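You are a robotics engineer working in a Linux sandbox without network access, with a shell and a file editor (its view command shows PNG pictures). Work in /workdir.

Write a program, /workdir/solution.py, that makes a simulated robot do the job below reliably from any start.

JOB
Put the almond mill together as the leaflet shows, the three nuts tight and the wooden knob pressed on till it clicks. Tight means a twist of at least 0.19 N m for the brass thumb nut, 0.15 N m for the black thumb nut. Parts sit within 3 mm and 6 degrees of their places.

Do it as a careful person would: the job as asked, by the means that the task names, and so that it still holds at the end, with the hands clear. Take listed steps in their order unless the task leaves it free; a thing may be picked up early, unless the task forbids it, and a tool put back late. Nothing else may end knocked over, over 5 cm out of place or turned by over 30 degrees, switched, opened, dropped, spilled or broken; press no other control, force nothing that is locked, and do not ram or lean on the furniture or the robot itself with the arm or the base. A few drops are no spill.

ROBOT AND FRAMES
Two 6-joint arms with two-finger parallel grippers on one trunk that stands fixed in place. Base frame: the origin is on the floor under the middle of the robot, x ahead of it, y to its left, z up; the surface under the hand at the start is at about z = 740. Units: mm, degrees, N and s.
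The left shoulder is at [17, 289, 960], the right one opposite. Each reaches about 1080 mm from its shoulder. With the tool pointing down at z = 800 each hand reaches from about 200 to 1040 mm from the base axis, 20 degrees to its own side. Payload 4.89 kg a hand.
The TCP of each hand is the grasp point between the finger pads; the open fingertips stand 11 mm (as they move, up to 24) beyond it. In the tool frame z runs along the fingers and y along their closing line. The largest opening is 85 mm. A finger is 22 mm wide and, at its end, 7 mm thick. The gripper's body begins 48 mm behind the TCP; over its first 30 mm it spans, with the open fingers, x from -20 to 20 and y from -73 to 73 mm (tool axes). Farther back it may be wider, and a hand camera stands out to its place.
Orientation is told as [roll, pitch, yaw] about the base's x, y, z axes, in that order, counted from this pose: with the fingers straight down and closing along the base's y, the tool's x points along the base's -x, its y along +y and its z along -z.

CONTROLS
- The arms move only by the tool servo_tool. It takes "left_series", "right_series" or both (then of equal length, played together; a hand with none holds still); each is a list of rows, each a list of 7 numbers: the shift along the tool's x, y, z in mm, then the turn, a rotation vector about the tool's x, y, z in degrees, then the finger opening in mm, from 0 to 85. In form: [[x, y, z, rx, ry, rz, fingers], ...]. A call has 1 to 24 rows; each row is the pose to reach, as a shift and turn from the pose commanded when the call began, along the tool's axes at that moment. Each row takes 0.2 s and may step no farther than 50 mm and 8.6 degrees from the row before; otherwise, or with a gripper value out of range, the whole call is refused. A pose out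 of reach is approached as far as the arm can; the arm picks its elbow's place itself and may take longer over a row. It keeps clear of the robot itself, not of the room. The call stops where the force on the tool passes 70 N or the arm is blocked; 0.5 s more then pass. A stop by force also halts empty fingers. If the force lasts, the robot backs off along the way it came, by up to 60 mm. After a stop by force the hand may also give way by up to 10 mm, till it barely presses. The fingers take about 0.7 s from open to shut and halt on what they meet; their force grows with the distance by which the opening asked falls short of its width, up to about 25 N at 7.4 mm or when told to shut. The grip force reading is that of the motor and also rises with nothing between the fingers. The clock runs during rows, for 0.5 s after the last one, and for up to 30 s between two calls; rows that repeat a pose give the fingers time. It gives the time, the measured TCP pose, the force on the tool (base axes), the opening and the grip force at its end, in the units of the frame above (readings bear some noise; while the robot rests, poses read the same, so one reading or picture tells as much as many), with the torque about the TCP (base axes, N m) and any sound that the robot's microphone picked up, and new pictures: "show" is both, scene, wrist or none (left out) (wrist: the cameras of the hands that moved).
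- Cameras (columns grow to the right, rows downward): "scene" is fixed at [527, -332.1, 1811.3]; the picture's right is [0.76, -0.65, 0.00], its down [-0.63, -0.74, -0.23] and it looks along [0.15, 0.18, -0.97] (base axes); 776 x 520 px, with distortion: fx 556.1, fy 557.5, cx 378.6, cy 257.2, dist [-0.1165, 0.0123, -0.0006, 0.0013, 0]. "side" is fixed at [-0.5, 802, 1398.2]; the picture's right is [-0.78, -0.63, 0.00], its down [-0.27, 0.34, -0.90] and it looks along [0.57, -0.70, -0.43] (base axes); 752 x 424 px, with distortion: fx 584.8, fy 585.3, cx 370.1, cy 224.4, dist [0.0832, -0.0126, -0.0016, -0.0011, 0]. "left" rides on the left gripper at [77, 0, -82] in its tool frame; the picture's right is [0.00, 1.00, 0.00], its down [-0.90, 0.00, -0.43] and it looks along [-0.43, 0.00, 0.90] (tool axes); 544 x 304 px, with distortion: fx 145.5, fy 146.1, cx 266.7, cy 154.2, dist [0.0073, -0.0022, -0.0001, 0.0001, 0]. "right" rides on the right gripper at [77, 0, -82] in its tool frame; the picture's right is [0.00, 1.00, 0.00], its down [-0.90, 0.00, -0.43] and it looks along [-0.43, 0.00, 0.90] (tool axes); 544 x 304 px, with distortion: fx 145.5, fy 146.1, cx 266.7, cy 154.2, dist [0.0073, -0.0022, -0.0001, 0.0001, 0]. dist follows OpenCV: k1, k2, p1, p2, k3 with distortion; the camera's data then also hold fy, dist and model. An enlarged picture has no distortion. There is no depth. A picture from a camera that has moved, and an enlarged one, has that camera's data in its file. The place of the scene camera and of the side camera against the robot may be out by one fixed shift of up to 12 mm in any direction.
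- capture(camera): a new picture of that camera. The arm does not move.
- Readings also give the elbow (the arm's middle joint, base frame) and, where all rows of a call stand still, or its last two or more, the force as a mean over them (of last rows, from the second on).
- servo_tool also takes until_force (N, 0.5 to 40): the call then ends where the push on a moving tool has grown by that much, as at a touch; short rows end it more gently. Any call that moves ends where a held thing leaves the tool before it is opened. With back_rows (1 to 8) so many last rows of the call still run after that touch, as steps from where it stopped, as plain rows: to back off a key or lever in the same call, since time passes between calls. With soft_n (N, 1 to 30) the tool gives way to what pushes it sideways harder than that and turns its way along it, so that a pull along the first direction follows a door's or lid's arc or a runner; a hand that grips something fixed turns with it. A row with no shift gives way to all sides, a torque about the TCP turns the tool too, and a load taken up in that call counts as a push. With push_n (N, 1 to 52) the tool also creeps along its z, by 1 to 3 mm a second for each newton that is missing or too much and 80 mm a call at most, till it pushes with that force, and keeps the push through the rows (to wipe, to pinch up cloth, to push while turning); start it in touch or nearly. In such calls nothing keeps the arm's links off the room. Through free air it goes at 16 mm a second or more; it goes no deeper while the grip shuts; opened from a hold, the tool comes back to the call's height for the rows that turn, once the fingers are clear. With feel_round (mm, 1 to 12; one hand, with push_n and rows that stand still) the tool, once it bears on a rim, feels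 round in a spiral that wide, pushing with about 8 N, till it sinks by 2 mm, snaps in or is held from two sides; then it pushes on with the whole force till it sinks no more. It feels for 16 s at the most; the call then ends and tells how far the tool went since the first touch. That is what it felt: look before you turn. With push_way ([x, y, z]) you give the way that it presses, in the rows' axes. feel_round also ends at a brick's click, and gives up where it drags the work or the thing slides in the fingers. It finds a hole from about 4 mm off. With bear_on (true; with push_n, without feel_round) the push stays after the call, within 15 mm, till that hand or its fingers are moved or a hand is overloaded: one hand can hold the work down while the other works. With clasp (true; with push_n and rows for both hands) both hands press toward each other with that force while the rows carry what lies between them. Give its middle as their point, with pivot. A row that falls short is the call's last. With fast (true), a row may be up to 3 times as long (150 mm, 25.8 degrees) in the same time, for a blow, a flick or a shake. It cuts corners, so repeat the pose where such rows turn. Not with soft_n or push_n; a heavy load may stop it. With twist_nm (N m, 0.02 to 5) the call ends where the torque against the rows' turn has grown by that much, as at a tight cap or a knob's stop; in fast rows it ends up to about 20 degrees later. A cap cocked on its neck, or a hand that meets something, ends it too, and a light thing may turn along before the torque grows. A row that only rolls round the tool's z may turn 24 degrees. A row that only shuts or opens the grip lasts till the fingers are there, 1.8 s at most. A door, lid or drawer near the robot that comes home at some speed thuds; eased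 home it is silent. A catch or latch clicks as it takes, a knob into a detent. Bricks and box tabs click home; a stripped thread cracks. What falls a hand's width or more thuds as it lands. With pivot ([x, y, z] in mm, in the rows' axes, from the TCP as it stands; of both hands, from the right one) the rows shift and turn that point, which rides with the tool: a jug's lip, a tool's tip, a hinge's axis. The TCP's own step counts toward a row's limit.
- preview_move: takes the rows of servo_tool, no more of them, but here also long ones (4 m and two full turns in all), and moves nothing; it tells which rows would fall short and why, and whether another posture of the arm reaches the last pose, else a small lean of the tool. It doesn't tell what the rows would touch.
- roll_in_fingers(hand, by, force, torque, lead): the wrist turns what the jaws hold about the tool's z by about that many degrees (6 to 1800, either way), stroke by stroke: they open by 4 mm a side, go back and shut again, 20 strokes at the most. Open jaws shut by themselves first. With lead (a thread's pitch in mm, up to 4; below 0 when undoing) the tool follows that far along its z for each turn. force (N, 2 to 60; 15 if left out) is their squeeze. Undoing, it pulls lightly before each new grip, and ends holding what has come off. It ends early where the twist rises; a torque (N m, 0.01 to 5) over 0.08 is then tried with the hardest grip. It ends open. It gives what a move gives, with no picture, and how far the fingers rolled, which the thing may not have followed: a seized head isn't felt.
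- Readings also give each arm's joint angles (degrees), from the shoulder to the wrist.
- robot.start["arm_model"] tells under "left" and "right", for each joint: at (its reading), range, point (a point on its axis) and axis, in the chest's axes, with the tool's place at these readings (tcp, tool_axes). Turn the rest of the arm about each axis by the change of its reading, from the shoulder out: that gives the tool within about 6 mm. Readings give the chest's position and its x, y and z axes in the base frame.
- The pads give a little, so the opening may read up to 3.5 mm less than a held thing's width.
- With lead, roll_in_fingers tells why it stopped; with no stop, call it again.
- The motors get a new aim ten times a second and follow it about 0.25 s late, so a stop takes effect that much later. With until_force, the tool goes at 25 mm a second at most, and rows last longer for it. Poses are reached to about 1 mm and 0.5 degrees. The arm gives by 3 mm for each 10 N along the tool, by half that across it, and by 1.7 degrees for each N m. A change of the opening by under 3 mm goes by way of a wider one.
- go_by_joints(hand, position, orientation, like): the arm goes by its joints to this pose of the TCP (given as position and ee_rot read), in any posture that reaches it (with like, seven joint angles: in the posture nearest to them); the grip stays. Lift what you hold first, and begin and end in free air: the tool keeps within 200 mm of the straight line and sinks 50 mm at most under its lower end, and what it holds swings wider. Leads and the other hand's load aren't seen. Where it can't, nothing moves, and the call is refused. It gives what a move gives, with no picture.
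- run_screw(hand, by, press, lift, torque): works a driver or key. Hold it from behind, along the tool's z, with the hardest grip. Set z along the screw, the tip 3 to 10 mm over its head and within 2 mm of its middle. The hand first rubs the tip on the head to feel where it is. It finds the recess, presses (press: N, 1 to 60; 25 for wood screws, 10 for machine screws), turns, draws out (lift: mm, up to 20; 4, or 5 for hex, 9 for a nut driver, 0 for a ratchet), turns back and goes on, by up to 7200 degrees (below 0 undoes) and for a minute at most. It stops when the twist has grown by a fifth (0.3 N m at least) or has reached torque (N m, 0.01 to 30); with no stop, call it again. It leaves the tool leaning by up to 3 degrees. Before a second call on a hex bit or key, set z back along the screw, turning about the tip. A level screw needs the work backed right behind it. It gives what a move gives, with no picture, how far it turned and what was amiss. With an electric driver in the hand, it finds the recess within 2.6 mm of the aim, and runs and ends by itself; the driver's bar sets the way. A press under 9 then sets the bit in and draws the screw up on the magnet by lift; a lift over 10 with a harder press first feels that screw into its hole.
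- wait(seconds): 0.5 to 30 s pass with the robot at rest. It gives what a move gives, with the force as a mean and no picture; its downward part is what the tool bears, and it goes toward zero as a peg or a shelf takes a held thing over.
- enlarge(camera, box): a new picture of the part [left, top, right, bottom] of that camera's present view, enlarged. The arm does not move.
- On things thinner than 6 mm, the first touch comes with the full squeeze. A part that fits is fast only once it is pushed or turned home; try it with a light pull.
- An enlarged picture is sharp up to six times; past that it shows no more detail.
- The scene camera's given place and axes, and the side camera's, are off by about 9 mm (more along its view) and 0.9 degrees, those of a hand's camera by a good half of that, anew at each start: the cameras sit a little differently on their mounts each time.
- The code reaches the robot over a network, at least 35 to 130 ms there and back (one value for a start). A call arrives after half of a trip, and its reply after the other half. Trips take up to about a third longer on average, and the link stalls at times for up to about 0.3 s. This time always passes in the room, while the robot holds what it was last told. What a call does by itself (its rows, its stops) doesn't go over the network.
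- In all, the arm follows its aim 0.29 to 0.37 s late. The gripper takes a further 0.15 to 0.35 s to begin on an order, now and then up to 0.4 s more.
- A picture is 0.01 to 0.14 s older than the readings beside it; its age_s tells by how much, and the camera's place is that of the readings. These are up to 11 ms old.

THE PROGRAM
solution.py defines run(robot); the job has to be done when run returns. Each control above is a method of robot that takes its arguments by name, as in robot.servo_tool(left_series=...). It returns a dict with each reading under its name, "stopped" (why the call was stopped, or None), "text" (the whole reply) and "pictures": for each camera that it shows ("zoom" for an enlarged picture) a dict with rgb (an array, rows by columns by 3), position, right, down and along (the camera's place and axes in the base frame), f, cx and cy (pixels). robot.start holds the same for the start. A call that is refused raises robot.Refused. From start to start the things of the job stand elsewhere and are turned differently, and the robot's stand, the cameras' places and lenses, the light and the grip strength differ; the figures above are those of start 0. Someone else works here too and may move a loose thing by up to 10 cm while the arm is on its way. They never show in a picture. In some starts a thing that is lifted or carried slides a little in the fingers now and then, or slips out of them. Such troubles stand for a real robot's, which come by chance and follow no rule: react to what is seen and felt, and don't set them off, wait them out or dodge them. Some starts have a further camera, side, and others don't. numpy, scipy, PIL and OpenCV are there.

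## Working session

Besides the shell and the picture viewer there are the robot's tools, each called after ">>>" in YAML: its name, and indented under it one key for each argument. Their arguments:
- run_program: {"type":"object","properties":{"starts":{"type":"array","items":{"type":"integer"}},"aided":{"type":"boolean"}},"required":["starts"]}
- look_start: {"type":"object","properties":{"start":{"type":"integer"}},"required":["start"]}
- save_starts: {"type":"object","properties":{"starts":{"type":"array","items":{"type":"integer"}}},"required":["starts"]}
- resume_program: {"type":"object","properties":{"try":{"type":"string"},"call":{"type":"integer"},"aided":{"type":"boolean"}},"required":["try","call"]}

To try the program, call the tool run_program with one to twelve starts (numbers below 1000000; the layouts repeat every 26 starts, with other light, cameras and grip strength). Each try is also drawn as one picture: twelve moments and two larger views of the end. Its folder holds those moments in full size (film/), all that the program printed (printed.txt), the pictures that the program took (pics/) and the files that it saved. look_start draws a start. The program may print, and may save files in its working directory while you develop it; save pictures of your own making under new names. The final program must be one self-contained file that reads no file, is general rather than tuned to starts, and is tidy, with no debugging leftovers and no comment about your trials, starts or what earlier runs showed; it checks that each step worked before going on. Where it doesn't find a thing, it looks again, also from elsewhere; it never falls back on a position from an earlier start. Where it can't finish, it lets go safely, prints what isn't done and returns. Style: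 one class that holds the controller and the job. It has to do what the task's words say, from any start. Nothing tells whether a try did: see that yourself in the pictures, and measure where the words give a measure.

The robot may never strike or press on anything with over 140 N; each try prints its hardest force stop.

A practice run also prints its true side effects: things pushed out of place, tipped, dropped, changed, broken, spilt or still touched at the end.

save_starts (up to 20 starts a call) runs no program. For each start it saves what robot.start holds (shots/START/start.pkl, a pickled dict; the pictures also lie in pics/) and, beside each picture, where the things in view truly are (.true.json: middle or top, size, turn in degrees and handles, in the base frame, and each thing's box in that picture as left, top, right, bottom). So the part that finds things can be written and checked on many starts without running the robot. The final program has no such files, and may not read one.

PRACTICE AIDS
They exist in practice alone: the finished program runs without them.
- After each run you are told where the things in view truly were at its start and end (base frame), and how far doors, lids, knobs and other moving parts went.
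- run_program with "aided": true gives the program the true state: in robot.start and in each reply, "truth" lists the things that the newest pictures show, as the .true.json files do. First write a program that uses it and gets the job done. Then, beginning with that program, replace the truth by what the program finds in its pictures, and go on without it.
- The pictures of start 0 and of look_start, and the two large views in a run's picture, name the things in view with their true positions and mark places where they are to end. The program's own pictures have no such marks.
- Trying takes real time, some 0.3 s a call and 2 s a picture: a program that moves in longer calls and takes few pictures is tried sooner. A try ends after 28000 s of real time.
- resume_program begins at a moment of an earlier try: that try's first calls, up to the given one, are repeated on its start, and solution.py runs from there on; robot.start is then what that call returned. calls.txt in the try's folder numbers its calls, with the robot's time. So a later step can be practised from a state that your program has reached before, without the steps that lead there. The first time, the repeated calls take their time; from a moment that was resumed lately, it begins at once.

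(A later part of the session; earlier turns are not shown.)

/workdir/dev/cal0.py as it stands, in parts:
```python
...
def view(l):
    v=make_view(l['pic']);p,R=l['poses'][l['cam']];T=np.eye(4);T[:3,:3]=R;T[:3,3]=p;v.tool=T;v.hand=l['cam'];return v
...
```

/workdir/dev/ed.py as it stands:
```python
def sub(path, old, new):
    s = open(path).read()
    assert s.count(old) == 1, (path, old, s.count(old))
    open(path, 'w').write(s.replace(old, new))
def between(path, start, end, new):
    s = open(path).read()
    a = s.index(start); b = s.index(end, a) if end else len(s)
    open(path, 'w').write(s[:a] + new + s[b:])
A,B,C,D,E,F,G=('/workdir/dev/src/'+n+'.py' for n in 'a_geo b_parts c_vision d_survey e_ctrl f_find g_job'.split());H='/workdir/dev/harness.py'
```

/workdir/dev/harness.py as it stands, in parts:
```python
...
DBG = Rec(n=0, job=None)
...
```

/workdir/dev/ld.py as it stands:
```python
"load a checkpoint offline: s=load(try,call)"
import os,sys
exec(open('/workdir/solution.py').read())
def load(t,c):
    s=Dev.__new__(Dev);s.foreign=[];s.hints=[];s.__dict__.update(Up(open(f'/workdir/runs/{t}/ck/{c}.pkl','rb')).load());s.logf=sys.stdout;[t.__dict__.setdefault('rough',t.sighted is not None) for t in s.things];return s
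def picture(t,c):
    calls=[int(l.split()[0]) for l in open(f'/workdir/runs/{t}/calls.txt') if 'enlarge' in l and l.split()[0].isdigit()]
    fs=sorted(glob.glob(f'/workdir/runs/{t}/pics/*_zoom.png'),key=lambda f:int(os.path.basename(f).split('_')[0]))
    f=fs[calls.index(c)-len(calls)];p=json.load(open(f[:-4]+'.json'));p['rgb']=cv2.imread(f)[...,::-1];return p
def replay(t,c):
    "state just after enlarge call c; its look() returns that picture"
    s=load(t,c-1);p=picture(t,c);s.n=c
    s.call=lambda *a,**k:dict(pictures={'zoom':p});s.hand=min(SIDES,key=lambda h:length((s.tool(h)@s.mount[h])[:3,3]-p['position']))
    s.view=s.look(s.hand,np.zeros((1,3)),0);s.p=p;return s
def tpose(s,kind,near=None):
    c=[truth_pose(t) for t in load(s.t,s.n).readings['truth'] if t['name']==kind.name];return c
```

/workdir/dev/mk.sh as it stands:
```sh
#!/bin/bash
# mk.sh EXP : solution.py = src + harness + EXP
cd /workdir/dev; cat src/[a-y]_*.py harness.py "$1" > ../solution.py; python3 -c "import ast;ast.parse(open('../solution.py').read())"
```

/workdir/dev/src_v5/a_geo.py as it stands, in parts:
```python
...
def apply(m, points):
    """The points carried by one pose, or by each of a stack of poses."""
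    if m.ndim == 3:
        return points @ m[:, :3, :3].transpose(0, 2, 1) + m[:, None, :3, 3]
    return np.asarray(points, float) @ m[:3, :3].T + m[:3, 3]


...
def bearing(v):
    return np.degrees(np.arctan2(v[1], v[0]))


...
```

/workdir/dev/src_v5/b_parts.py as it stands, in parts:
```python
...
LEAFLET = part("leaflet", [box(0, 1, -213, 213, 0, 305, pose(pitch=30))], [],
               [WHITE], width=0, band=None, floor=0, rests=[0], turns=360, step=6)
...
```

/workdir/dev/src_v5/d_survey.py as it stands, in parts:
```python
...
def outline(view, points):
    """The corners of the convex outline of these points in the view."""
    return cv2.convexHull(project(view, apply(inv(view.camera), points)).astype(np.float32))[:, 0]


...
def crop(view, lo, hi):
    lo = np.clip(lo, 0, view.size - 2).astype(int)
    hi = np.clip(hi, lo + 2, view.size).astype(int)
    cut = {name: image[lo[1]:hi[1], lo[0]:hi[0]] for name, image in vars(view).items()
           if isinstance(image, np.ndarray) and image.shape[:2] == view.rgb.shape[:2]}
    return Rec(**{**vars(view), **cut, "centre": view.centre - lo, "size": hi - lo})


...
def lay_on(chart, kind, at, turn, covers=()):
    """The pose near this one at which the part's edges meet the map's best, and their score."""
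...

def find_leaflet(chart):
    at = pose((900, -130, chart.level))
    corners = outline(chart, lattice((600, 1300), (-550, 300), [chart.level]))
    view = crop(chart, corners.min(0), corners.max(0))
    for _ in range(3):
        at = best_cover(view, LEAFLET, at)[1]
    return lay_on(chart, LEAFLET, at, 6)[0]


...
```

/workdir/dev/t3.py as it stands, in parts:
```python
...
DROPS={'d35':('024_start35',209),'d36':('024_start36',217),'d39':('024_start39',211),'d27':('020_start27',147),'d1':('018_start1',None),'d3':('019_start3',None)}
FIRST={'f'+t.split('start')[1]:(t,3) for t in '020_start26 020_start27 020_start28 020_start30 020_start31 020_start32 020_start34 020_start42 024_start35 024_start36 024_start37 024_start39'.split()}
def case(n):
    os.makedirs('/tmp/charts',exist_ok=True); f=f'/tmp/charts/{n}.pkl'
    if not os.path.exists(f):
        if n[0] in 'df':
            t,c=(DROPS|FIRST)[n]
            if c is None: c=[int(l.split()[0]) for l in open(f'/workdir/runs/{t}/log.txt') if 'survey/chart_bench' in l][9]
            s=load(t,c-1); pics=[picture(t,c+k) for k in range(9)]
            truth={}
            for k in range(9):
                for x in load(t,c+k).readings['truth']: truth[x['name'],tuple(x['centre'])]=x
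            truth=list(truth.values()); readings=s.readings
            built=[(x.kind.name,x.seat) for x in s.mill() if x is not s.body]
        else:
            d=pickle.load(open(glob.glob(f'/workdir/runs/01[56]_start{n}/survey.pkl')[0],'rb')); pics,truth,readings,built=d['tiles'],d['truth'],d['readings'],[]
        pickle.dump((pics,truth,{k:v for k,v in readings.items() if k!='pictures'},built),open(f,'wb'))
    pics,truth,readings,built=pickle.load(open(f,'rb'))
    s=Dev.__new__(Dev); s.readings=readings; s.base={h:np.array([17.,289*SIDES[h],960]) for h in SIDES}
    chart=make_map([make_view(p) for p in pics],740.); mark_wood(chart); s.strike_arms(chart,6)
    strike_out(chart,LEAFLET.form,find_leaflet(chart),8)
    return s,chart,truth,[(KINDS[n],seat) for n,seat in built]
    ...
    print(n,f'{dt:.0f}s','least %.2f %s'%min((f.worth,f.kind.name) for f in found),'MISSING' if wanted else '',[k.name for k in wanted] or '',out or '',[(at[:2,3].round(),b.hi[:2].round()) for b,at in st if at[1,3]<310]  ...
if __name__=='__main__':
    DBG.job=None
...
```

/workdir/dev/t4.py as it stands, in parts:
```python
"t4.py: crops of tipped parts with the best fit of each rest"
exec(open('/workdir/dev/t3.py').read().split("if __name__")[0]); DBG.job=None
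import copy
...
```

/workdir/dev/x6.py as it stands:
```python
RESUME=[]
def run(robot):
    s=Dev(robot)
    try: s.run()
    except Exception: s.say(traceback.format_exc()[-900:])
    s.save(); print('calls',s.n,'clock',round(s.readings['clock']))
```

>>> run_program:
  starts: [68,58,89,40,43,44,45,52]
  aided: true

```text
start 68: the program ran to its end; ended at 183 s after 160 calls; force stops 0; side effects: none; picture: runs/028_start68/film.png
truly, at the start (base frame, mm): mill body middle [778.0, -56.0, 821.0], turned 92.0 degrees; flour drawer middle [654.0, -139.0, 760.0], turned -179.0 degrees; bronze bush middle [784.0, 70.0, 748.0], turned 104.0 degrees; mill spindle middle [745.0, 102.0, 816.0], turned -102.0 degrees; grinding cone middle [637.0, 10.0, 751.0], turned -14.0 degrees; grinding ring middle [546.0, 127.0, 755.0], turned -78.0 degrees; mill hopper middle [679.0, -279.0, 766.0], turned 111.0 degrees; mill bridge middle [523.0, -452.0, 744.0], turned -74.0 degrees; bronze bush middle [780.0, 267.0, 748.0], turned -65.0 degrees; red collar middle [858.0, -278.0, 746.0], turned -116.0 degrees; mill crank middle [482.0, -134.0, 752.0], turned 158.0 degrees; brass thumb nut middle [832.0, -461.0, 747.0], turned 112.0 degrees; brass thumb nut middle [589.0, -464.0, 747.0], turned 167.0 degrees; black thumb nut middle [475.0, -203.0, 749.0], turned 145.0 degrees; wooden knob middle [690.0, -434.0, 759.0], turned -51.0 degrees; parts block middle [755.0, 150.0, 750.0], turned -102.0 degrees
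truly, at the end (base frame, mm): mill body middle [778.0, -56.0, 821.0], turned 92.0 degrees; flour drawer middle [654.0, -139.0, 760.0], turned -179.0 degrees; bronze bush middle [784.0, 70.0, 748.0], turned 104.0 degrees; mill spindle middle [745.0, 102.0, 816.0], turned -102.0 degrees; grinding cone middle [637.0, 10.0, 751.0], turned -14.0 degrees; grinding ring middle [546.0, 127.0, 755.0], turned -78.0 degrees; mill hopper middle [679.0, -279.0, 766.0], turned 111.0 degrees; mill bridge middle [523.0, -452.0, 744.0], turned -74.0 degrees; bronze bush middle [780.0, 267.0, 748.0], turned -65.0 degrees; red collar middle [858.0, -278.0, 746.0], turned -116.0 degrees; mill crank middle [482.0, -134.0, 752.0], turned 158.0 degrees; brass thumb nut middle [832.0, -461.0, 747.0], turned 112.0 degrees; brass thumb nut middle [589.0, -464.0, 747.0], turned 167.0 degrees; black thumb nut middle [475.0, -203.0, 749.0], turned 145.0 degrees; wooden knob middle [690.0, -434.0, 759.0], turned -51.0 degrees; parts block middle [755.0, 150.0, 750.0], turned -102.0 degrees
survey ['mill body', 'parts block', 'bronze bush', 'mill spindle', 'red collar'] [(array([761., 209.]), array([37., 31., 60.])), (array([1066.,  199.]), array([ 6., 55., 46.]))]
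Trouble with finding the parts: no mill body is in sight
  at 54 survey/locate_mill/search_for
survey ['mill body', 'parts block', 'bronze bush', 'mill spindle', 'red collar'] [(array([761., 209.]), array([37., 32., 60.])), (array([1066.,  199.]), array([ 6., 55., 46.]))]
Trouble with finding the parts: no mill body is in sight
  at 107 survey/locate_mill/search_for
survey ['mill body', 'parts block', 'bronze bush', 'mill spindle', 'red collar'] [(array([762., 209.]), array([37., 32., 60.])), (array([1066.,  199.]), array([ 6., 55., 46.]))]
Trouble with finding the parts: no mill body is in sight
  at 160 survey/locate_mill/search_for
calls 160 clock 181

start 58: the program ran to its end; ended at 1096 s after 641 calls; force stops 0; side effects: none; picture: runs/028_start58/film.png
truly, at the start (base frame, mm): mill body middle [760.0, -36.0, 821.0], turned -84.0 degrees; flour drawer middle [614.0, 107.0, 760.0], turned 84.0 degrees; bronze bush middle [800.0, 282.0, 748.0], turned -70.0 degrees; mill spindle middle [849.0, 109.0, 816.0], turned -91.0 degrees; grinding cone middle [722.0, 153.0, 751.0], turned 123.0 degrees; grinding ring middle [971.0, 286.0, 755.0], turned -43.0 degrees; mill hopper middle [840.0, -271.0, 766.0], turned -115.0 degrees; mill bridge middle [657.0, -204.0, 744.0], turned 15.0 degrees; bronze bush middle [609.0, 24.0, 748.0], turned -128.0 degrees; red collar middle [687.0, -286.0, 746.0], turned -144.0 degrees; mill crank middle [671.0, -424.0, 752.0], turned -93.0 degrees; brass thumb nut middle [731.0, -351.0, 747.0], turned 38.0 degrees; brass thumb nut middle [802.0, -410.0, 747.0], turned -126.0 degrees; black thumb nut middle [616.0, -98.0, 749.0], turned 126.0 degrees; wooden knob middle [737.0, -289.0, 759.0],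 turned 87.0 degrees; parts block middle [850.0, 159.0, 750.0], turned -91.0 degrees
truly, at the end (base frame, mm): mill body middle [760.0, -37.0, 821.0], turned -84.0 degrees; flour drawer middle [743.0, -38.0, 768.0], turned -84.0 degrees; bronze bush middle [760.0, -38.0, 892.0], turned -98.0 degrees; mill spindle middle [760.0, -37.0, 861.0], turned -127.0 degrees; grinding cone middle [761.0, -37.0, 820.0], turned 54.0 degrees; grinding ring middle [760.0, -37.0, 811.0], turned -98.0 degrees; mill hopper middle [760.0, -38.0, 844.0], turned -57.0 degrees; mill bridge middle [760.0, -37.0, 888.0], turned 96.0 degrees; bronze bush middle [761.0, -36.0, 796.0], turned -163.0 degrees; red collar middle [760.0, -38.0, 907.0], turned -110.0 degrees; mill crank middle [741.0, -72.0, 925.0], turned -119.0 degrees; brass thumb nut middle [766.0, -98.0, 899.0], turned 40.0 degrees; brass thumb nut middle [754.0, 25.0, 899.0], turned -110.0 degrees; black thumb nut middle [759.0, -39.0, 931.0], turned 1.0 degrees; wooden knob middle [722.0, -105.0, 940.0], turned 102.0 degrees
survey ['mill body'] []
Trouble with the bridge: the mill bridge left the fingers
  at 265 <lambda>/stack/lower_onto/bring/hold_over/travel/play/check_load
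survey [] []
Trouble with the crank: the mill crank left the fingers
  at 483 fit_crank/lower_onto/bring/fetch/take/line/play/check_load
survey [] []
The mill is put together.
calls 641 clock 1096

start 89: the program ran to its end; ended at 1099 s after 641 calls; force stops 0; side effects: none; picture: runs/028_start89/film.png
truly, at the start (base frame, mm): mill body middle [805.0, -120.0, 821.0], turned -90.0 degrees; flour drawer middle [693.0, 61.0, 760.0], turned -89.0 degrees; bronze bush middle [944.0, 142.0, 748.0], turned 17.0 degrees; mill spindle middle [869.0, 21.0, 816.0], turned -91.0 degrees; grinding cone middle [771.0, 138.0, 751.0], turned -103.0 degrees; grinding ring middle [703.0, 217.0, 755.0], turned 88.0 degrees; mill hopper middle [652.0, -189.0, 766.0], turned 8.0 degrees; mill bridge middle [851.0, -336.0, 744.0], turned 94.0 degrees; bronze bush middle [827.0, 71.0, 748.0], turned 121.0 degrees; red collar middle [916.0, -135.0, 746.0], turned -12.0 degrees; mill crank middle [627.0, -47.0, 752.0], turned 160.0 degrees; brass thumb nut middle [852.0, -475.0, 747.0], turned -173.0 degrees; brass thumb nut middle [1060.0, -478.0, 747.0], turned 23.0 degrees; black thumb nut middle [943.0, 26.0, 749.0], turned 7.0 degrees; wooden knob middle [791.0, -388.0, 759.0], turned -11.0 degrees
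truly, at the end (base frame, mm): mill body middle [805.0, -120.0, 821.0], turned -90.0 degrees; flour drawer middle [788.0, -119.0, 768.0], turned -90.0 degrees; bronze bush middle [804.0, -121.0, 892.0], turned 5.0 degrees; mill spindle middle [805.0, -120.0, 861.0], turned -42.0 degrees; grinding cone middle [806.0, -119.0, 820.0], turned -42.0 degrees; grinding ring middle [805.0, -120.0, 811.0], turned 74.0 degrees; mill hopper middle [805.0, -120.0, 844.0], turned 98.0 degrees; mill bridge middle [805.0, -120.0, 888.0], turned 90.0 degrees; bronze bush middle [805.0, -119.0, 796.0], turned 121.0 degrees; red collar middle [804.0, -121.0, 907.0], turned 5.0 degrees; mill crank middle [782.0, -153.0, 925.0], turned -125.0 degrees; brass thumb nut middle [805.0, -182.0, 899.0], turned -160.0 degrees; brass thumb nut middle [805.0, -58.0, 899.0], turned 34.0 degrees; black thumb nut middle [804.0, -121.0, 931.0], turned -36.0 degrees; wooden knob middle [761.0, -184.0, 940.0], turned -3.0 degrees
survey ['mill body'] []
Trouble with the crank: the mill crank is not where it was
  at 471 fit_crank/lower_onto/bring/fetch/take/find_loose
survey [] []
  slid black thumb nut 522 [-1.88  0.03  2.81 -0.01  0.45  0.  ] 0.8 0.94
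The mill is put together.
calls 641 clock 1099

start 40: the program ran to its end; ended at 1082 s after 594 calls; force stops 0; side effects: none; picture: runs/028_start40/film.png
truly, at the start (base frame, mm): mill body middle [728.0, -162.0, 821.0], turned -30.0 degrees; flour drawer middle [539.0, -287.0, 760.0], turned -84.0 degrees; bronze bush middle [849.0, 5.0, 748.0], turned 142.0 degrees; mill spindle middle [804.0, 21.0, 816.0], turned -88.0 degrees; grinding cone middle [616.0, -30.0, 751.0], turned -110.0 degrees; grinding ring middle [725.0, -13.0, 755.0], turned -5.0 degrees; mill hopper middle [762.0, -330.0, 766.0], turned -104.0 degrees; mill bridge middle [534.0, -507.0, 744.0], turned 174.0 degrees; bronze bush middle [718.0, 150.0, 748.0], turned -8.0 degrees; red collar middle [807.0, -534.0, 746.0], turned -150.0 degrees; mill crank middle [520.0, -75.0, 752.0], turned -54.0 degrees; brass thumb nut middle [921.0, -507.0, 747.0], turned -116.0 degrees; brass thumb nut middle [677.0, -362.0, 747.0], turned 33.0 degrees; black thumb nut middle [770.0, 211.0, 749.0], turned -125.0 degrees; wooden knob middle [674.0, -424.0, 759.0], turned 139.0 degrees; parts block middle [802.0, 71.0, 750.0], turned -88.0 degrees
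truly, at the end (base frame, mm): mill body middle [728.0, -162.0, 821.0], turned -30.0 degrees; flour drawer middle [719.0, -176.0, 768.0], turned -29.0 degrees; bronze bush middle [728.0, -162.0, 892.0], turned 166.0 degrees; mill spindle middle [728.0, -162.0, 861.0], turned 19.0 degrees; grinding cone middle [728.0, -161.0, 820.0], turned -70.0 degrees; grinding ring middle [727.0, -162.0, 811.0], turned 115.0 degrees; mill hopper middle [727.0, -163.0, 844.0], turned -148.0 degrees; mill bridge middle [727.0, -161.0, 888.0], turned 151.0 degrees; bronze bush middle [728.0, -161.0, 796.0], turned 15.0 degrees; red collar middle [728.0, -163.0, 907.0], turned -141.0 degrees; mill crank middle [744.0, -197.0, 925.0], turned -65.0 degrees; brass thumb nut middle [674.0, -131.0, 899.0], turned -107.0 degrees; brass thumb nut middle [782.0, -192.0, 899.0], turned 27.0 degrees; black thumb nut middle [728.0, -163.0, 931.0], turned 159.0 degrees; wooden knob middle [760.0, -232.0, 940.0], turned 164.0 degrees
survey ['mill body'] []
Trouble with the drawer: the flour drawer met something
  at 67 fit_drawer/shut_drawer/press_home/advance
survey ['flour drawer'] []
  left on mill flour drawer [-21.33   1.24  -0.03  -0.34  -2.17  -0.81] 0.78 207 0.4
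The mill is put together.
calls 594 clock 1082

start 43: the program ran to its end; ended at 1072 s after 607 calls; force stops 0; side effects: none; picture: runs/028_start43/film.png
truly, at the start (base frame, mm): mill body middle [605.0, -70.0, 821.0], turned -90.0 degrees; flour drawer middle [519.0, 62.0, 760.0], turned -88.0 degrees; bronze bush middle [591.0, 282.0, 748.0], turned -9.0 degrees; mill spindle middle [658.0, 78.0, 816.0], turned -93.0 degrees; grinding cone middle [366.0, 124.0, 751.0], turned -50.0 degrees; grinding ring middle [724.0, -68.0, 755.0], turned 59.0 degrees; mill hopper middle [687.0, -249.0, 766.0], turned 1.0 degrees; mill bridge middle [420.0, -80.0, 744.0], turned -62.0 degrees; bronze bush middle [729.0, 287.0, 748.0], turned -93.0 degrees; red collar middle [449.0, -212.0, 746.0], turned 82.0 degrees; mill crank middle [546.0, -295.0, 752.0], turned 30.0 degrees; brass thumb nut middle [373.0, -245.0, 747.0], turned 74.0 degrees; brass thumb nut middle [593.0, -192.0, 747.0], turned -74.0 degrees; black thumb nut middle [722.0, 13.0, 749.0], turned -179.0 degrees; wooden knob middle [733.0, -377.0, 759.0], turned -42.0 degrees; parts block middle [661.0, 128.0, 750.0], turned -93.0 degrees
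truly, at the end (base frame, mm): mill body middle [605.0, -70.0, 821.0], turned -90.0 degrees; flour drawer middle [588.0, -69.0, 768.0], turned -90.0 degrees; bronze bush middle [606.0, -69.0, 796.0], turned -9.0 degrees; mill spindle middle [605.0, -70.0, 861.0], turned -132.0 degrees; grinding cone middle [606.0, -70.0, 820.0], turned -132.0 degrees; grinding ring middle [605.0, -70.0, 811.0], turned 118.0 degrees; mill hopper middle [605.0, -70.0, 844.0], turned 60.0 degrees; mill bridge middle [606.0, -71.0, 888.0], turned -90.0 degrees; bronze bush middle [605.0, -71.0, 892.0], turned -124.0 degrees; red collar middle [605.0, -71.0, 907.0], turned 86.0 degrees; mill crank middle [583.0, -103.0, 925.0], turned -125.0 degrees; brass thumb nut middle [605.0, -8.0, 899.0], turned 83.0 degrees; brass thumb nut middle [605.0, -132.0, 899.0], turned -97.0 degrees; black thumb nut middle [605.0, -72.0, 931.0], turned 88.0 degrees; wooden knob middle [562.0, -134.0, 940.0], turned -7.0 degrees
survey ['mill body'] []
  slid flour drawer 41 [-2.08 -0.08 -1.82  0.02 -5.73 -0.37] 0.18 0.39
Trouble with the drawer: the flour drawer left the fingers
  at 42 fit_drawer/slide_drawer_in/hold_over/travel/play/check_load
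survey [] []
Trouble with the first brass nut: the brass thumb nut left the fingers
  at 263 <lambda>/fit_brass_nut/bring/fetch/take/line/play/check_load
survey [] []
  slid wooden knob 572 [-0.08  0.03  4.5  -0.02 -0.37  0.  ] 0.29 0.76
The mill is put together.
calls 607 clock 1072

start 44: the program ran to its end; ended at 896 s after 542 calls; force stops 0; side effects: none; picture: runs/028_start44/film.png
truly, at the start (base frame, mm): mill body middle [662.0, -60.0, 821.0], turned -90.0 degrees; flour drawer middle [529.0, 165.0, 760.0], turned -7.0 degrees; bronze bush middle [798.0, 262.0, 748.0], turned -117.0 degrees; mill spindle middle [777.0, 99.0, 816.0], turned -80.0 degrees; grinding cone middle [729.0, -181.0, 751.0], turned -92.0 degrees; grinding ring middle [667.0, 277.0, 755.0], turned 163.0 degrees; mill hopper middle [776.0, -440.0, 766.0], turned -97.0 degrees; mill bridge middle [683.0, -295.0, 744.0], turned 168.0 degrees; bronze bush middle [622.0, 204.0, 748.0], turned 85.0 degrees; red collar middle [641.0, -214.0, 746.0], turned -131.0 degrees; mill crank middle [550.0, -462.0, 752.0], turned -54.0 degrees; brass thumb nut middle [555.0, -230.0, 747.0], turned 90.0 degrees; brass thumb nut middle [678.0, -490.0, 747.0], turned 45.0 degrees; black thumb nut middle [494.0, -126.0, 749.0], turned -125.0 degrees; wooden knob middle [540.0, 4.0, 759.0], turned -23.0 degrees; parts block middle [768.0, 148.0, 750.0], turned -80.0 degrees
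truly, at the end (base frame, mm): mill body middle [662.0, -60.0, 821.0], turned -90.0 degrees; flour drawer middle [645.0, -60.0, 768.0], turned -90.0 degrees; bronze bush middle [662.0, -61.0, 892.0], turned -168.0 degrees; mill spindle middle [662.0, -61.0, 861.0], turned -114.0 degrees; grinding cone middle [662.0, -60.0, 820.0], turned 156.0 degrees; grinding ring middle [662.0, -61.0, 811.0], turned 148.0 degrees; mill hopper middle [662.0, -60.0, 844.0], turned -52.0 degrees; mill bridge middle [661.0, -60.0, 888.0], turned -90.0 degrees; bronze bush middle [662.0, -60.0, 796.0], turned 29.0 degrees; red collar middle [662.0, -61.0, 907.0], turned -121.0 degrees; mill crank middle [645.0, -97.0, 920.0], turned -113.0 degrees; brass thumb nut middle [662.0, -122.0, 899.0], turned 97.0 degrees; brass thumb nut middle [662.0, 2.0, 899.0], turned 84.0 degrees; black thumb nut middle [604.0, 125.0, 749.0], turned -96.0 degrees; wooden knob middle [540.0, 4.0, 759.0], turned -23.0 degrees
survey ['mill body'] []
Trouble with the second brass nut: the brass thumb nut left the fingers
  at 336 <lambda>/fit_brass_nut/bring/fetch/take/line/play/check_load
survey [] []
Trouble with the black nut: the fingers did not get hold of the mill crank
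  at 516 fit_black_nut/steady_crank/close_on
survey [] []
Trouble with the black nut: no hand could steady the crank
  at 533 fit_black_nut
survey [] []
Trouble with the black nut: no hand could steady the crank
  at 542 fit_black_nut
calls 542 clock 890

start 45: the program ran to its end; ended at 1017 s after 625 calls; force stops 0; side effects: none; picture: runs/028_start45/film.png
truly, at the start (base frame, mm): mill body middle [566.0, -12.0, 821.0], turned -92.0 degrees; flour drawer middle [755.0, -105.0, 760.0], turned 3.0 degrees; bronze bush middle [627.0, 207.0, 748.0], turned 170.0 degrees; mill spindle middle [796.0, 81.0, 816.0], turned -81.0 degrees; grinding cone middle [544.0, 162.0, 751.0], turned 65.0 degrees; grinding ring middle [875.0, 285.0, 755.0], turned -133.0 degrees; mill hopper middle [560.0, -496.0, 766.0], turned -61.0 degrees; mill bridge middle [674.0, -75.0, 744.0], turned 100.0 degrees; bronze bush middle [727.0, 297.0, 748.0], turned -115.0 degrees; red collar middle [541.0, -291.0, 746.0], turned 78.0 degrees; mill crank middle [554.0, -190.0, 752.0], turned 159.0 degrees; brass thumb nut middle [820.0, -390.0, 747.0], turned -93.0 degrees; brass thumb nut middle [675.0, -372.0, 747.0], turned -9.0 degrees; black thumb nut middle [487.0, 118.0, 749.0], turned -2.0 degrees; wooden knob middle [655.0, -432.0, 759.0], turned -121.0 degrees; parts block middle [788.0, 131.0, 750.0], turned -81.0 degrees
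truly, at the end (base frame, mm): mill body middle [566.0, -12.0, 821.0], turned -92.0 degrees; flour drawer middle [549.0, -11.0, 768.0], turned -93.0 degrees; bronze bush middle [567.0, -11.0, 796.0], turned 126.0 degrees; mill spindle middle [566.0, -13.0, 861.0], turned -135.0 degrees; grinding cone middle [567.0, -12.0, 820.0], turned 45.0 degrees; grinding ring middle [567.0, -12.0, 811.0], turned -29.0 degrees; mill hopper middle [568.0, -12.0, 844.0], turned -49.0 degrees; mill bridge middle [567.0, -12.0, 888.0], turned 88.0 degrees; bronze bush middle [566.0, -13.0, 892.0], turned -137.0 degrees; red collar middle [566.0, -13.0, 907.0], turned 100.0 degrees; mill crank middle [542.0, -44.0, 925.0], turned -128.0 degrees; brass thumb nut middle [568.0, 50.0, 899.0], turned -71.0 degrees; brass thumb nut middle [564.0, -74.0, 899.0], turned 1.0 degrees; black thumb nut middle [565.0, -14.0, 931.0], turned -145.0 degrees; wooden knob middle [518.0, -74.0, 940.0], turned -82.0 degrees
survey ['mill body'] []
  slid flour drawer 44 [ 0.75 -0.22  2.76  0.02 -3.51 -0.66] 0.49 0.71
Trouble with the black nut: the black thumb nut is not where it was
  at 495 fit_black_nut/fetch/take/find_loose
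survey [] []
The mill is put together.
calls 625 clock 1017

start 52: the program ran to its end; ended at 1007 s after 594 calls; force stops 0; side effects: none; picture: runs/028_start52/film.png
truly, at the start (base frame, mm): mill body middle [743.0, -94.0, 821.0], turned -24.0 degrees; flour drawer middle [464.0, -58.0, 760.0], turned 51.0 degrees; bronze bush middle [797.0, 253.0, 748.0], turned 73.0 degrees; mill spindle middle [729.0, 117.0, 816.0], turned -83.0 degrees; grinding cone middle [613.0, 177.0, 751.0], turned -108.0 degrees; grinding ring middle [577.0, 51.0, 755.0], turned 11.0 degrees; mill hopper middle [715.0, -263.0, 766.0], turned 157.0 degrees; mill bridge middle [871.0, -443.0, 744.0], turned -18.0 degrees; bronze bush middle [863.0, 212.0, 748.0], turned 158.0 degrees; red collar middle [616.0, -474.0, 746.0], turned -64.0 degrees; mill crank middle [591.0, -291.0, 752.0], turned -138.0 degrees; brass thumb nut middle [663.0, -571.0, 747.0], turned 122.0 degrees; brass thumb nut middle [572.0, -65.0, 747.0], turned 179.0 degrees; black thumb nut middle [540.0, -379.0, 749.0], turned -25.0 degrees; wooden knob middle [677.0, -424.0, 759.0], turned 151.0 degrees; parts block middle [723.0, 167.0, 750.0], turned -83.0 degrees
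truly, at the end (base frame, mm): mill body middle [743.0, -94.0, 821.0], turned -24.0 degrees; flour drawer middle [736.0, -109.0, 768.0], turned -24.0 degrees; bronze bush middle [745.0, -95.0, 893.0], turned 52.0 degrees; mill spindle middle [744.0, -95.0, 861.0], turned 23.0 degrees; grinding cone middle [744.0, -94.0, 820.0], turned -64.0 degrees; grinding ring middle [744.0, -94.0, 811.0], turned 3.0 degrees; mill hopper middle [744.0, -93.0, 844.0], turned 102.0 degrees; mill bridge middle [744.0, -95.0, 888.0], turned -23.0 degrees; bronze bush middle [744.0, -94.0, 796.0], turned 118.0 degrees; red collar middle [745.0, -96.0, 907.0], turned -31.0 degrees; mill crank middle [764.0, -129.0, 925.0], turned -60.0 degrees; brass thumb nut middle [687.0, -70.0, 899.0], turned 168.0 degrees; brass thumb nut middle [800.0, -119.0, 899.0], turned 151.0 degrees; black thumb nut middle [745.0, -96.0, 931.0], turned 0.0 degrees; wooden knob middle [784.0, -162.0, 940.0], turned 165.0 degrees
survey ['mill body'] []
The mill is put together.
calls 594 clock 1007
```

```bash
cd /workdir/dev; export OMP_NUM_THREADS=1; python3 sr.py 028_start68 3; grep -v chart_bench ../runs/028_start68/log.txt | head -20 | cut -c1-200
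```

```text
survey ['mill body', 'parts block', 'bronze bush', 'mill spindle', 'red collar'] [(array([761., 209.]), array([37., 31., 60.])), (array([1066.,  199.]), array([ 6., 55., 46.]))]
body None
time 18.7
hints []
   mill bridge [ 511. -435.  744.] off 20.8 z.z 1.0 [([523.0, -452.0, 744.0], 0)]
   mill crank [ 471. -122.  752.] off 16.2 z.z 1.0 [([482.0, -134.0, 752.0], 0)]
   brass thumb nut [ 576. -447.  747.] off 21.9 z.z 1.0 [([832.0, -461.0, 747.0], 0), ([589.0, -464.0, 747.0], 0)]
   brass thumb nut [ 813. -445.  747.] off 25.2 z.z 1.0 [([832.0, -461.0, 747.0], 0), ([589.0, -464.0, 747.0], 0)]
   mill hopper [ 665. -267.  766.] off 18.2 z.z 1.0 [([679.0, -279.0, 766.0], 0)]
   flour drawer [ 641. -129.  760.] off 16.7 z.z 1.0 [([654.0, -139.0, 760.0], 0)]
   black thumb nut [ 465. -190.  750.] off 15.9 z.z 1.0 [([475.0, -203.0, 749.0], 0)]
   wooden knob [ 674. -417.  760.] off 23.2 z.z 1.0 [([690.0, -434.0, 759.0], 0)]
1 t2 withdraw/park/travel   L [270.0, 287.8, 1059.3] [-0.1, -0.2, 0.0] F[-0.4, 1.2, 0.0] T[0.0, -0.02, 0.0] w85.1  
2 t5 withdraw/park/travel   R [269.6, -290.4, 1059.7] [-0.1, -0.2, 0.0] F[0.6, 0.0, 0.0] T[-0.01, -0.05, -0.03] w85.4  
survey ['mill body', 'parts block', 'bronze bush', 'mill spindle', 'red collar'] [(array([761., 209.]), array([37., 31., 60.])), (array([1066.,  199.]), array([ 6., 55., 46.]))]
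12 t33 survey/locate_mill/search_for/travel   R [601.0, -218.9, 1099.4] [-0.1, 0.2, 0.1] F[-0.5, 0.0, -0.1] T[-0.01, -0.01, 0.0] w85.4  
22 t41 survey/locate_mill/search_for/park/travel   R [269.4, -290.4, 1059.6] [0.1, -0.2, 0.0] F[0.8, 0.2, -0.5] T[0.03, -0.01, 0.01] w85.4  
23 t43 survey/locate_mill/search_for/travel   L [601.3, 130.1, 1099.8] [0.1, 0.2, 0.0] F[0.0, -0.5, -0.4] T[0.05, 0.04, -0.01] w85.1  
33 t51 survey/locate_mill/search_for/park/travel   L [269.7, 290.4, 1058.1] [-0.1, -0.1, 0.0] F[0.9, -1.1, -0.5] T[-0.01, 0.02, -0.02] w85.1  
34 t54 survey/locate_mill/search_for/travel   R [758.9, -316.7, 1099.8] [0.0, 0.2, 0.1] F[0.5, -0.1, 0.3] T[0.0, 0.02, 0.01] w85.4  
44 t62 survey/locate_mill/search_for/park/travel   R [270.5, -287.9, 1058.3] [0.2, -0.4, -0.4] F[-0.1, 0.4, 0.6] T[-0.01, -0.04, 0.01] w85.4  
45 t65 survey/locate_mill/search_for/travel   L [729.0, 221.5, 1100.8] [0.1, 0.2, 0.0] F[-0.4, 0.5, 0.5] T[0.02, 0.01, 0.02] w85.1  
  at 54 survey/locate_mill/search_for
55 t72 withdraw/park/travel   L [270.6, 289.6, 1058.6] [-0.1, -0.1, 0.1] F[-0.1, -0.1, -0.7] T[-0.04, 0.05, 0.01] w85.1  
survey ['mill body', 'parts block', 'bronze bush', 'mill spindle', 'red collar'] [(array([761., 209.]), array([37., 32., 60.])), (array([1066.,  199.]), array([ 6., 55., 46.]))]
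65 t94 survey/locate_mill/search_for/travel   R [600.2, -220.8, 1100.0] [-0.1, 0.0, 0.1] F[-0.4, -0.6, 0.0] T[0.0, 0.03, 0.0] w85.4  
75 t100 survey/locate_mill/search_for/park/travel   R [270.5, -288.4, 1058.6] [0.0, -0.5, 0.1] F[-0.4, 0.5, -0.9] T[-0.02, -0.02, -0.02] w85.4  
76 t103 survey/locate_mill/search_for/travel   L [599.8, 130.5, 1101.0] [0.2, -0.1, 0.0] F[-0.3, -0.3, -0.3] T[0.0, 0.0, 0.01] w85.1  
86 t109 survey/locate_mill/search_for/park/travel   L [270.5, 289.5, 1057.6] [-0.2, -0.3, 0.0] F[-0.3, 0.0, 0.7] T[0.02, -0.06, 0.01] w85.1  
87 t112 survey/locate_mill/search_for/travel   R [760.3, -317.3, 1099.9] [0.1, 0.3, -0.2] F[0.0, 0.1, -0.7] T[0.04, -0.04, 0.03] w85.4  
97 t117 survey/locate_mill/search_for/park/travel   R [268.4, -290.6, 1058.3] [0.1, -0.1, -0.2] F[0.4, -1.0, -0.3] T[0.0, -0.01, 0.01] w85.4  
98 t120 survey/locate_mill/search_for/travel   L [729.2, 219.6, 1100.8] [0.0, 0.1, 0.0] F[0.1, -0.5, 0.0] T[0.01, 0.0, 0.01] w85.1  
```

View /workdir/dev/a.png

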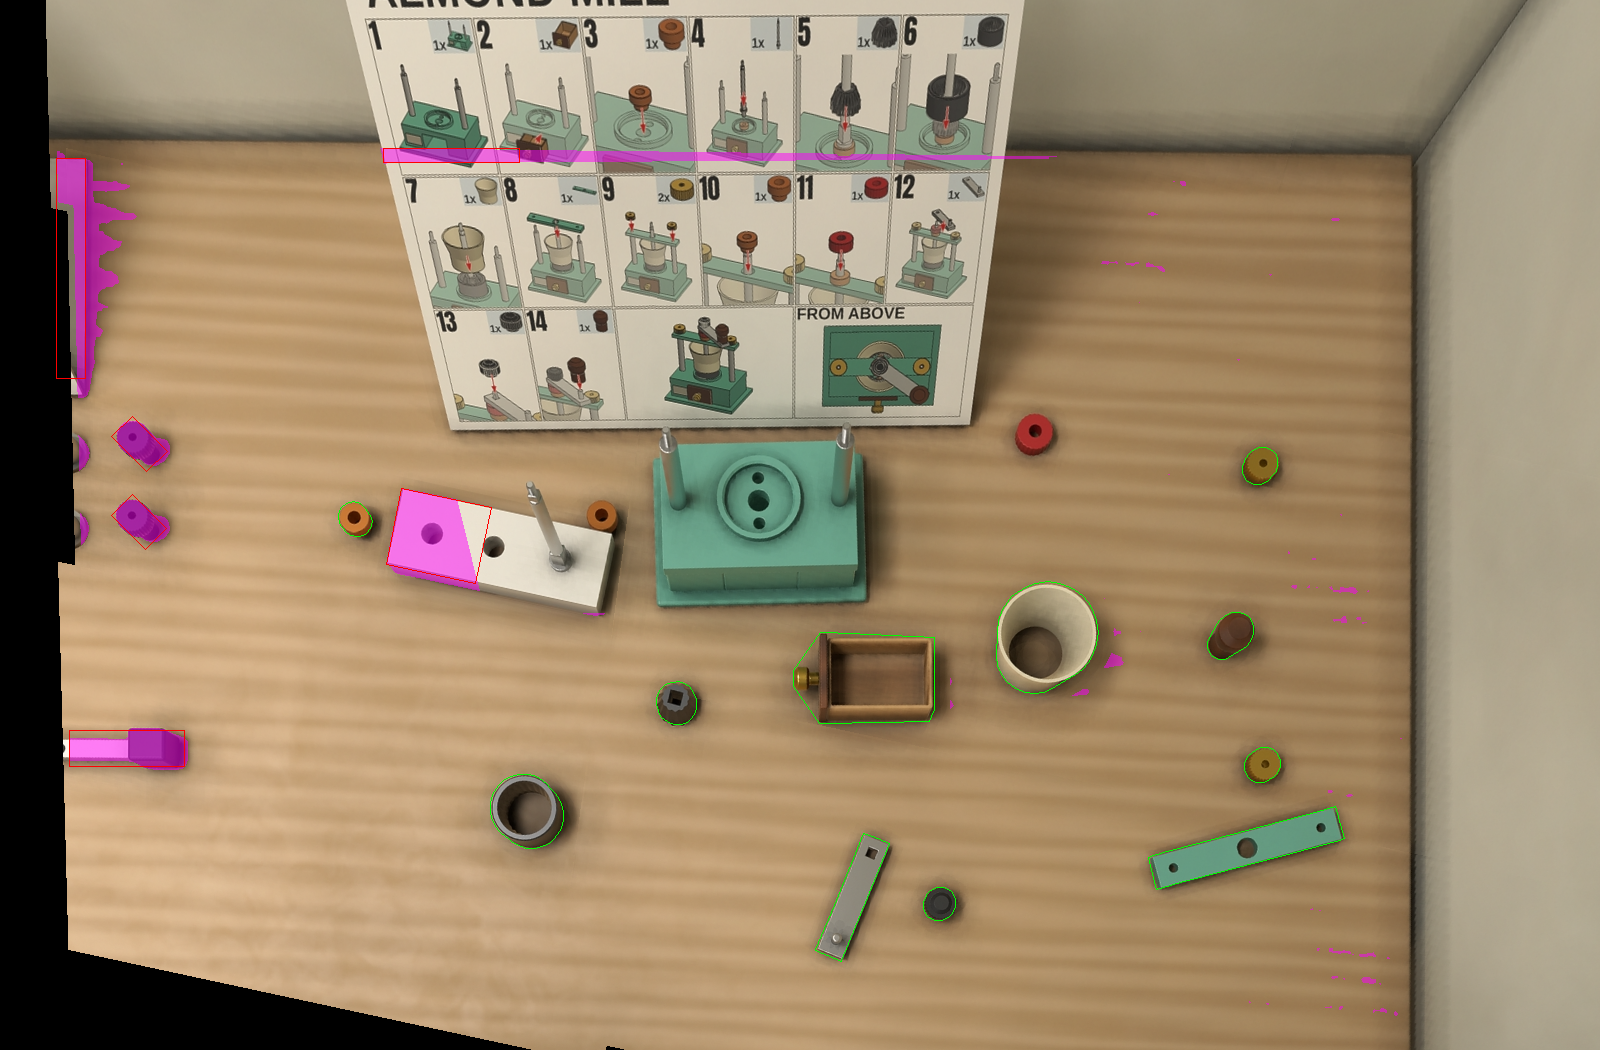

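```bash
cd /workdir/dev; export OMP_NUM_THREADS=1; cat > t10.py <<'E'
"t10.py: leaflet finding on all first surveys"
__name__='q'; exec(open('/workdir/dev/t3.py').read()); __name__='__main__'; DBG.job=None
_fl=find_leaflet
def one(n):
    got={}
    def spy(ch):
        got['at']=_fl(ch); got['score']=lay_on(ch,LEAFLET,got['at'],1)[1]; got['rgb']=ch.rgb; return got['at']
    globals()['find_leaflet']=spy
    s,ch,truth,built=case(n); at=got['at']
    im=ch.rgb[...,::-1].astype(np.uint8).copy(); cv2.polylines(im,[np.int32(outline(ch,apply(at,LEAFLET.form.skin)))],True,(0,0,255),4)
    cv2.putText(im,f"{n} {got['score']:.2f}",(320,900),0,3,(255,255,0),6)
    print(n,at[:2,3].round(),round(bearing(at[:3,0]),1),round(got['score'],2),end='; ',flush=True)
    return cv2.resize(im[:950,300:1450],None,fx=.17,fy=.17,interpolation=cv2.INTER_AREA)
one.__module__='__main__'
from multiprocessing import Pool
ims=Pool(2).map(one,list(FIRST)+[str(k) for k in range(20)],1); ims+=[ims[0]*0]*(-len(ims)%8)
cv2.imwrite('a.png',np.vstack([np.hstack(ims[i:i+8]) for i in range(0,len(ims),8)]))
E
python3 - <<'E'
from ed import *
sub(D,'''def find_leaflet(chart):
''','''def find_leaflet(chart):
    """The pose at which the leaflet, which stands out over the bench's back, covers no wood and has most wood round it."""
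''')
sub(D,'''    view = crop(chart, corners.min(0), corners.max(0))
    for _ in range(3):''','''    view = crop(chart, corners.min(0), corners.max(0))
    view.marks = np.minimum(view.marks, 0)
    for _ in range(3):''')
sub('t3.py',"024_start39'.split()}","024_start39 025_start61 025_start62 025_start63 025_start65 028_start68 028_start58 028_start89 028_start40 028_start43 028_start44 028_start45 028_start52'.split()}")
E
./mk.sh x6.py; timeout 550 python3 t10.py
```

```text
f26 [ 870. -145.] 2.6 0.25; f27 [ 833. -161.] 0.6 0.55; f28 [ 895. -149.] -1.7 0.41; f30 [810. -13.] -3.9 0.37; f31 [ 980. -167.] -0.8 0.35; f32 [910. -58.] 0.4 0.47; f34 [879. -42.] 0.1 0.47; f42 [884. -33.] 2.1 0.5; f35 [860. -47.] 1.1 0.44; f36 [881. -53.] -1.0 0.32; f37 [ 958. -135.] 0.7 0.49; f39 [ 881. -157.] 0.4 0.47; f61 [803. -55.] -0.4 0.46; f62 [858. -68.] 1.8 0.47; f63 [ 970. -119.] 0.1 0.44; f65 [ 889. -187.] 0.1 0.52; f68 [839. -16.] 0.4 0.31; f58 [905. -70.] 1.3 0.5; f89 [ 995. -134.] 0.7 0.64; f40 [ 895. -181.] -1.5 0.49; f43 [802. -64.] 0.8 0.45; f44 [853. -52.] 0.2 0.62; f45 [877.   8.] 0.0 0.56; f52 [ 864. -116.] 1.2 0.46; 0 [ 870. -117.] 1.4 0.63; 1 [ 835. -190.] 2.1 0.45; 2 [ 900. -124.] -0.4 0.59; 3 [864. -65.] 0.6 0.62; 4 [800. -11.] -2.7 0.56; 5 [ 986. -162.] 0.2 0.41; 6 [938. -68.] 0.7 0.41; 7 [ 929. -169.] 2.1 0.64; 8 [880. -17.] -0.8 0.34; 9 [832. -63.] 0.4 0.51; 10 [860. -68.] 0.4 0.53; 11 [ 985. -139.] 1.4 0.41; 12 [907. -82.] 1.3 0.42; 13 [ 884. -204.] 1.1 0.45; 14 [ 859. -169.] -0.7 0.61; 15 [ 925. -146.] 2.3 0.59; 16 [859.   6.] 1.8 0.52; 17 [778. -62.] 2.6 0.35; 18 [833. -80.] 0.3 0.62; 19 [855.  27.] -0.9 0.5; 
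```

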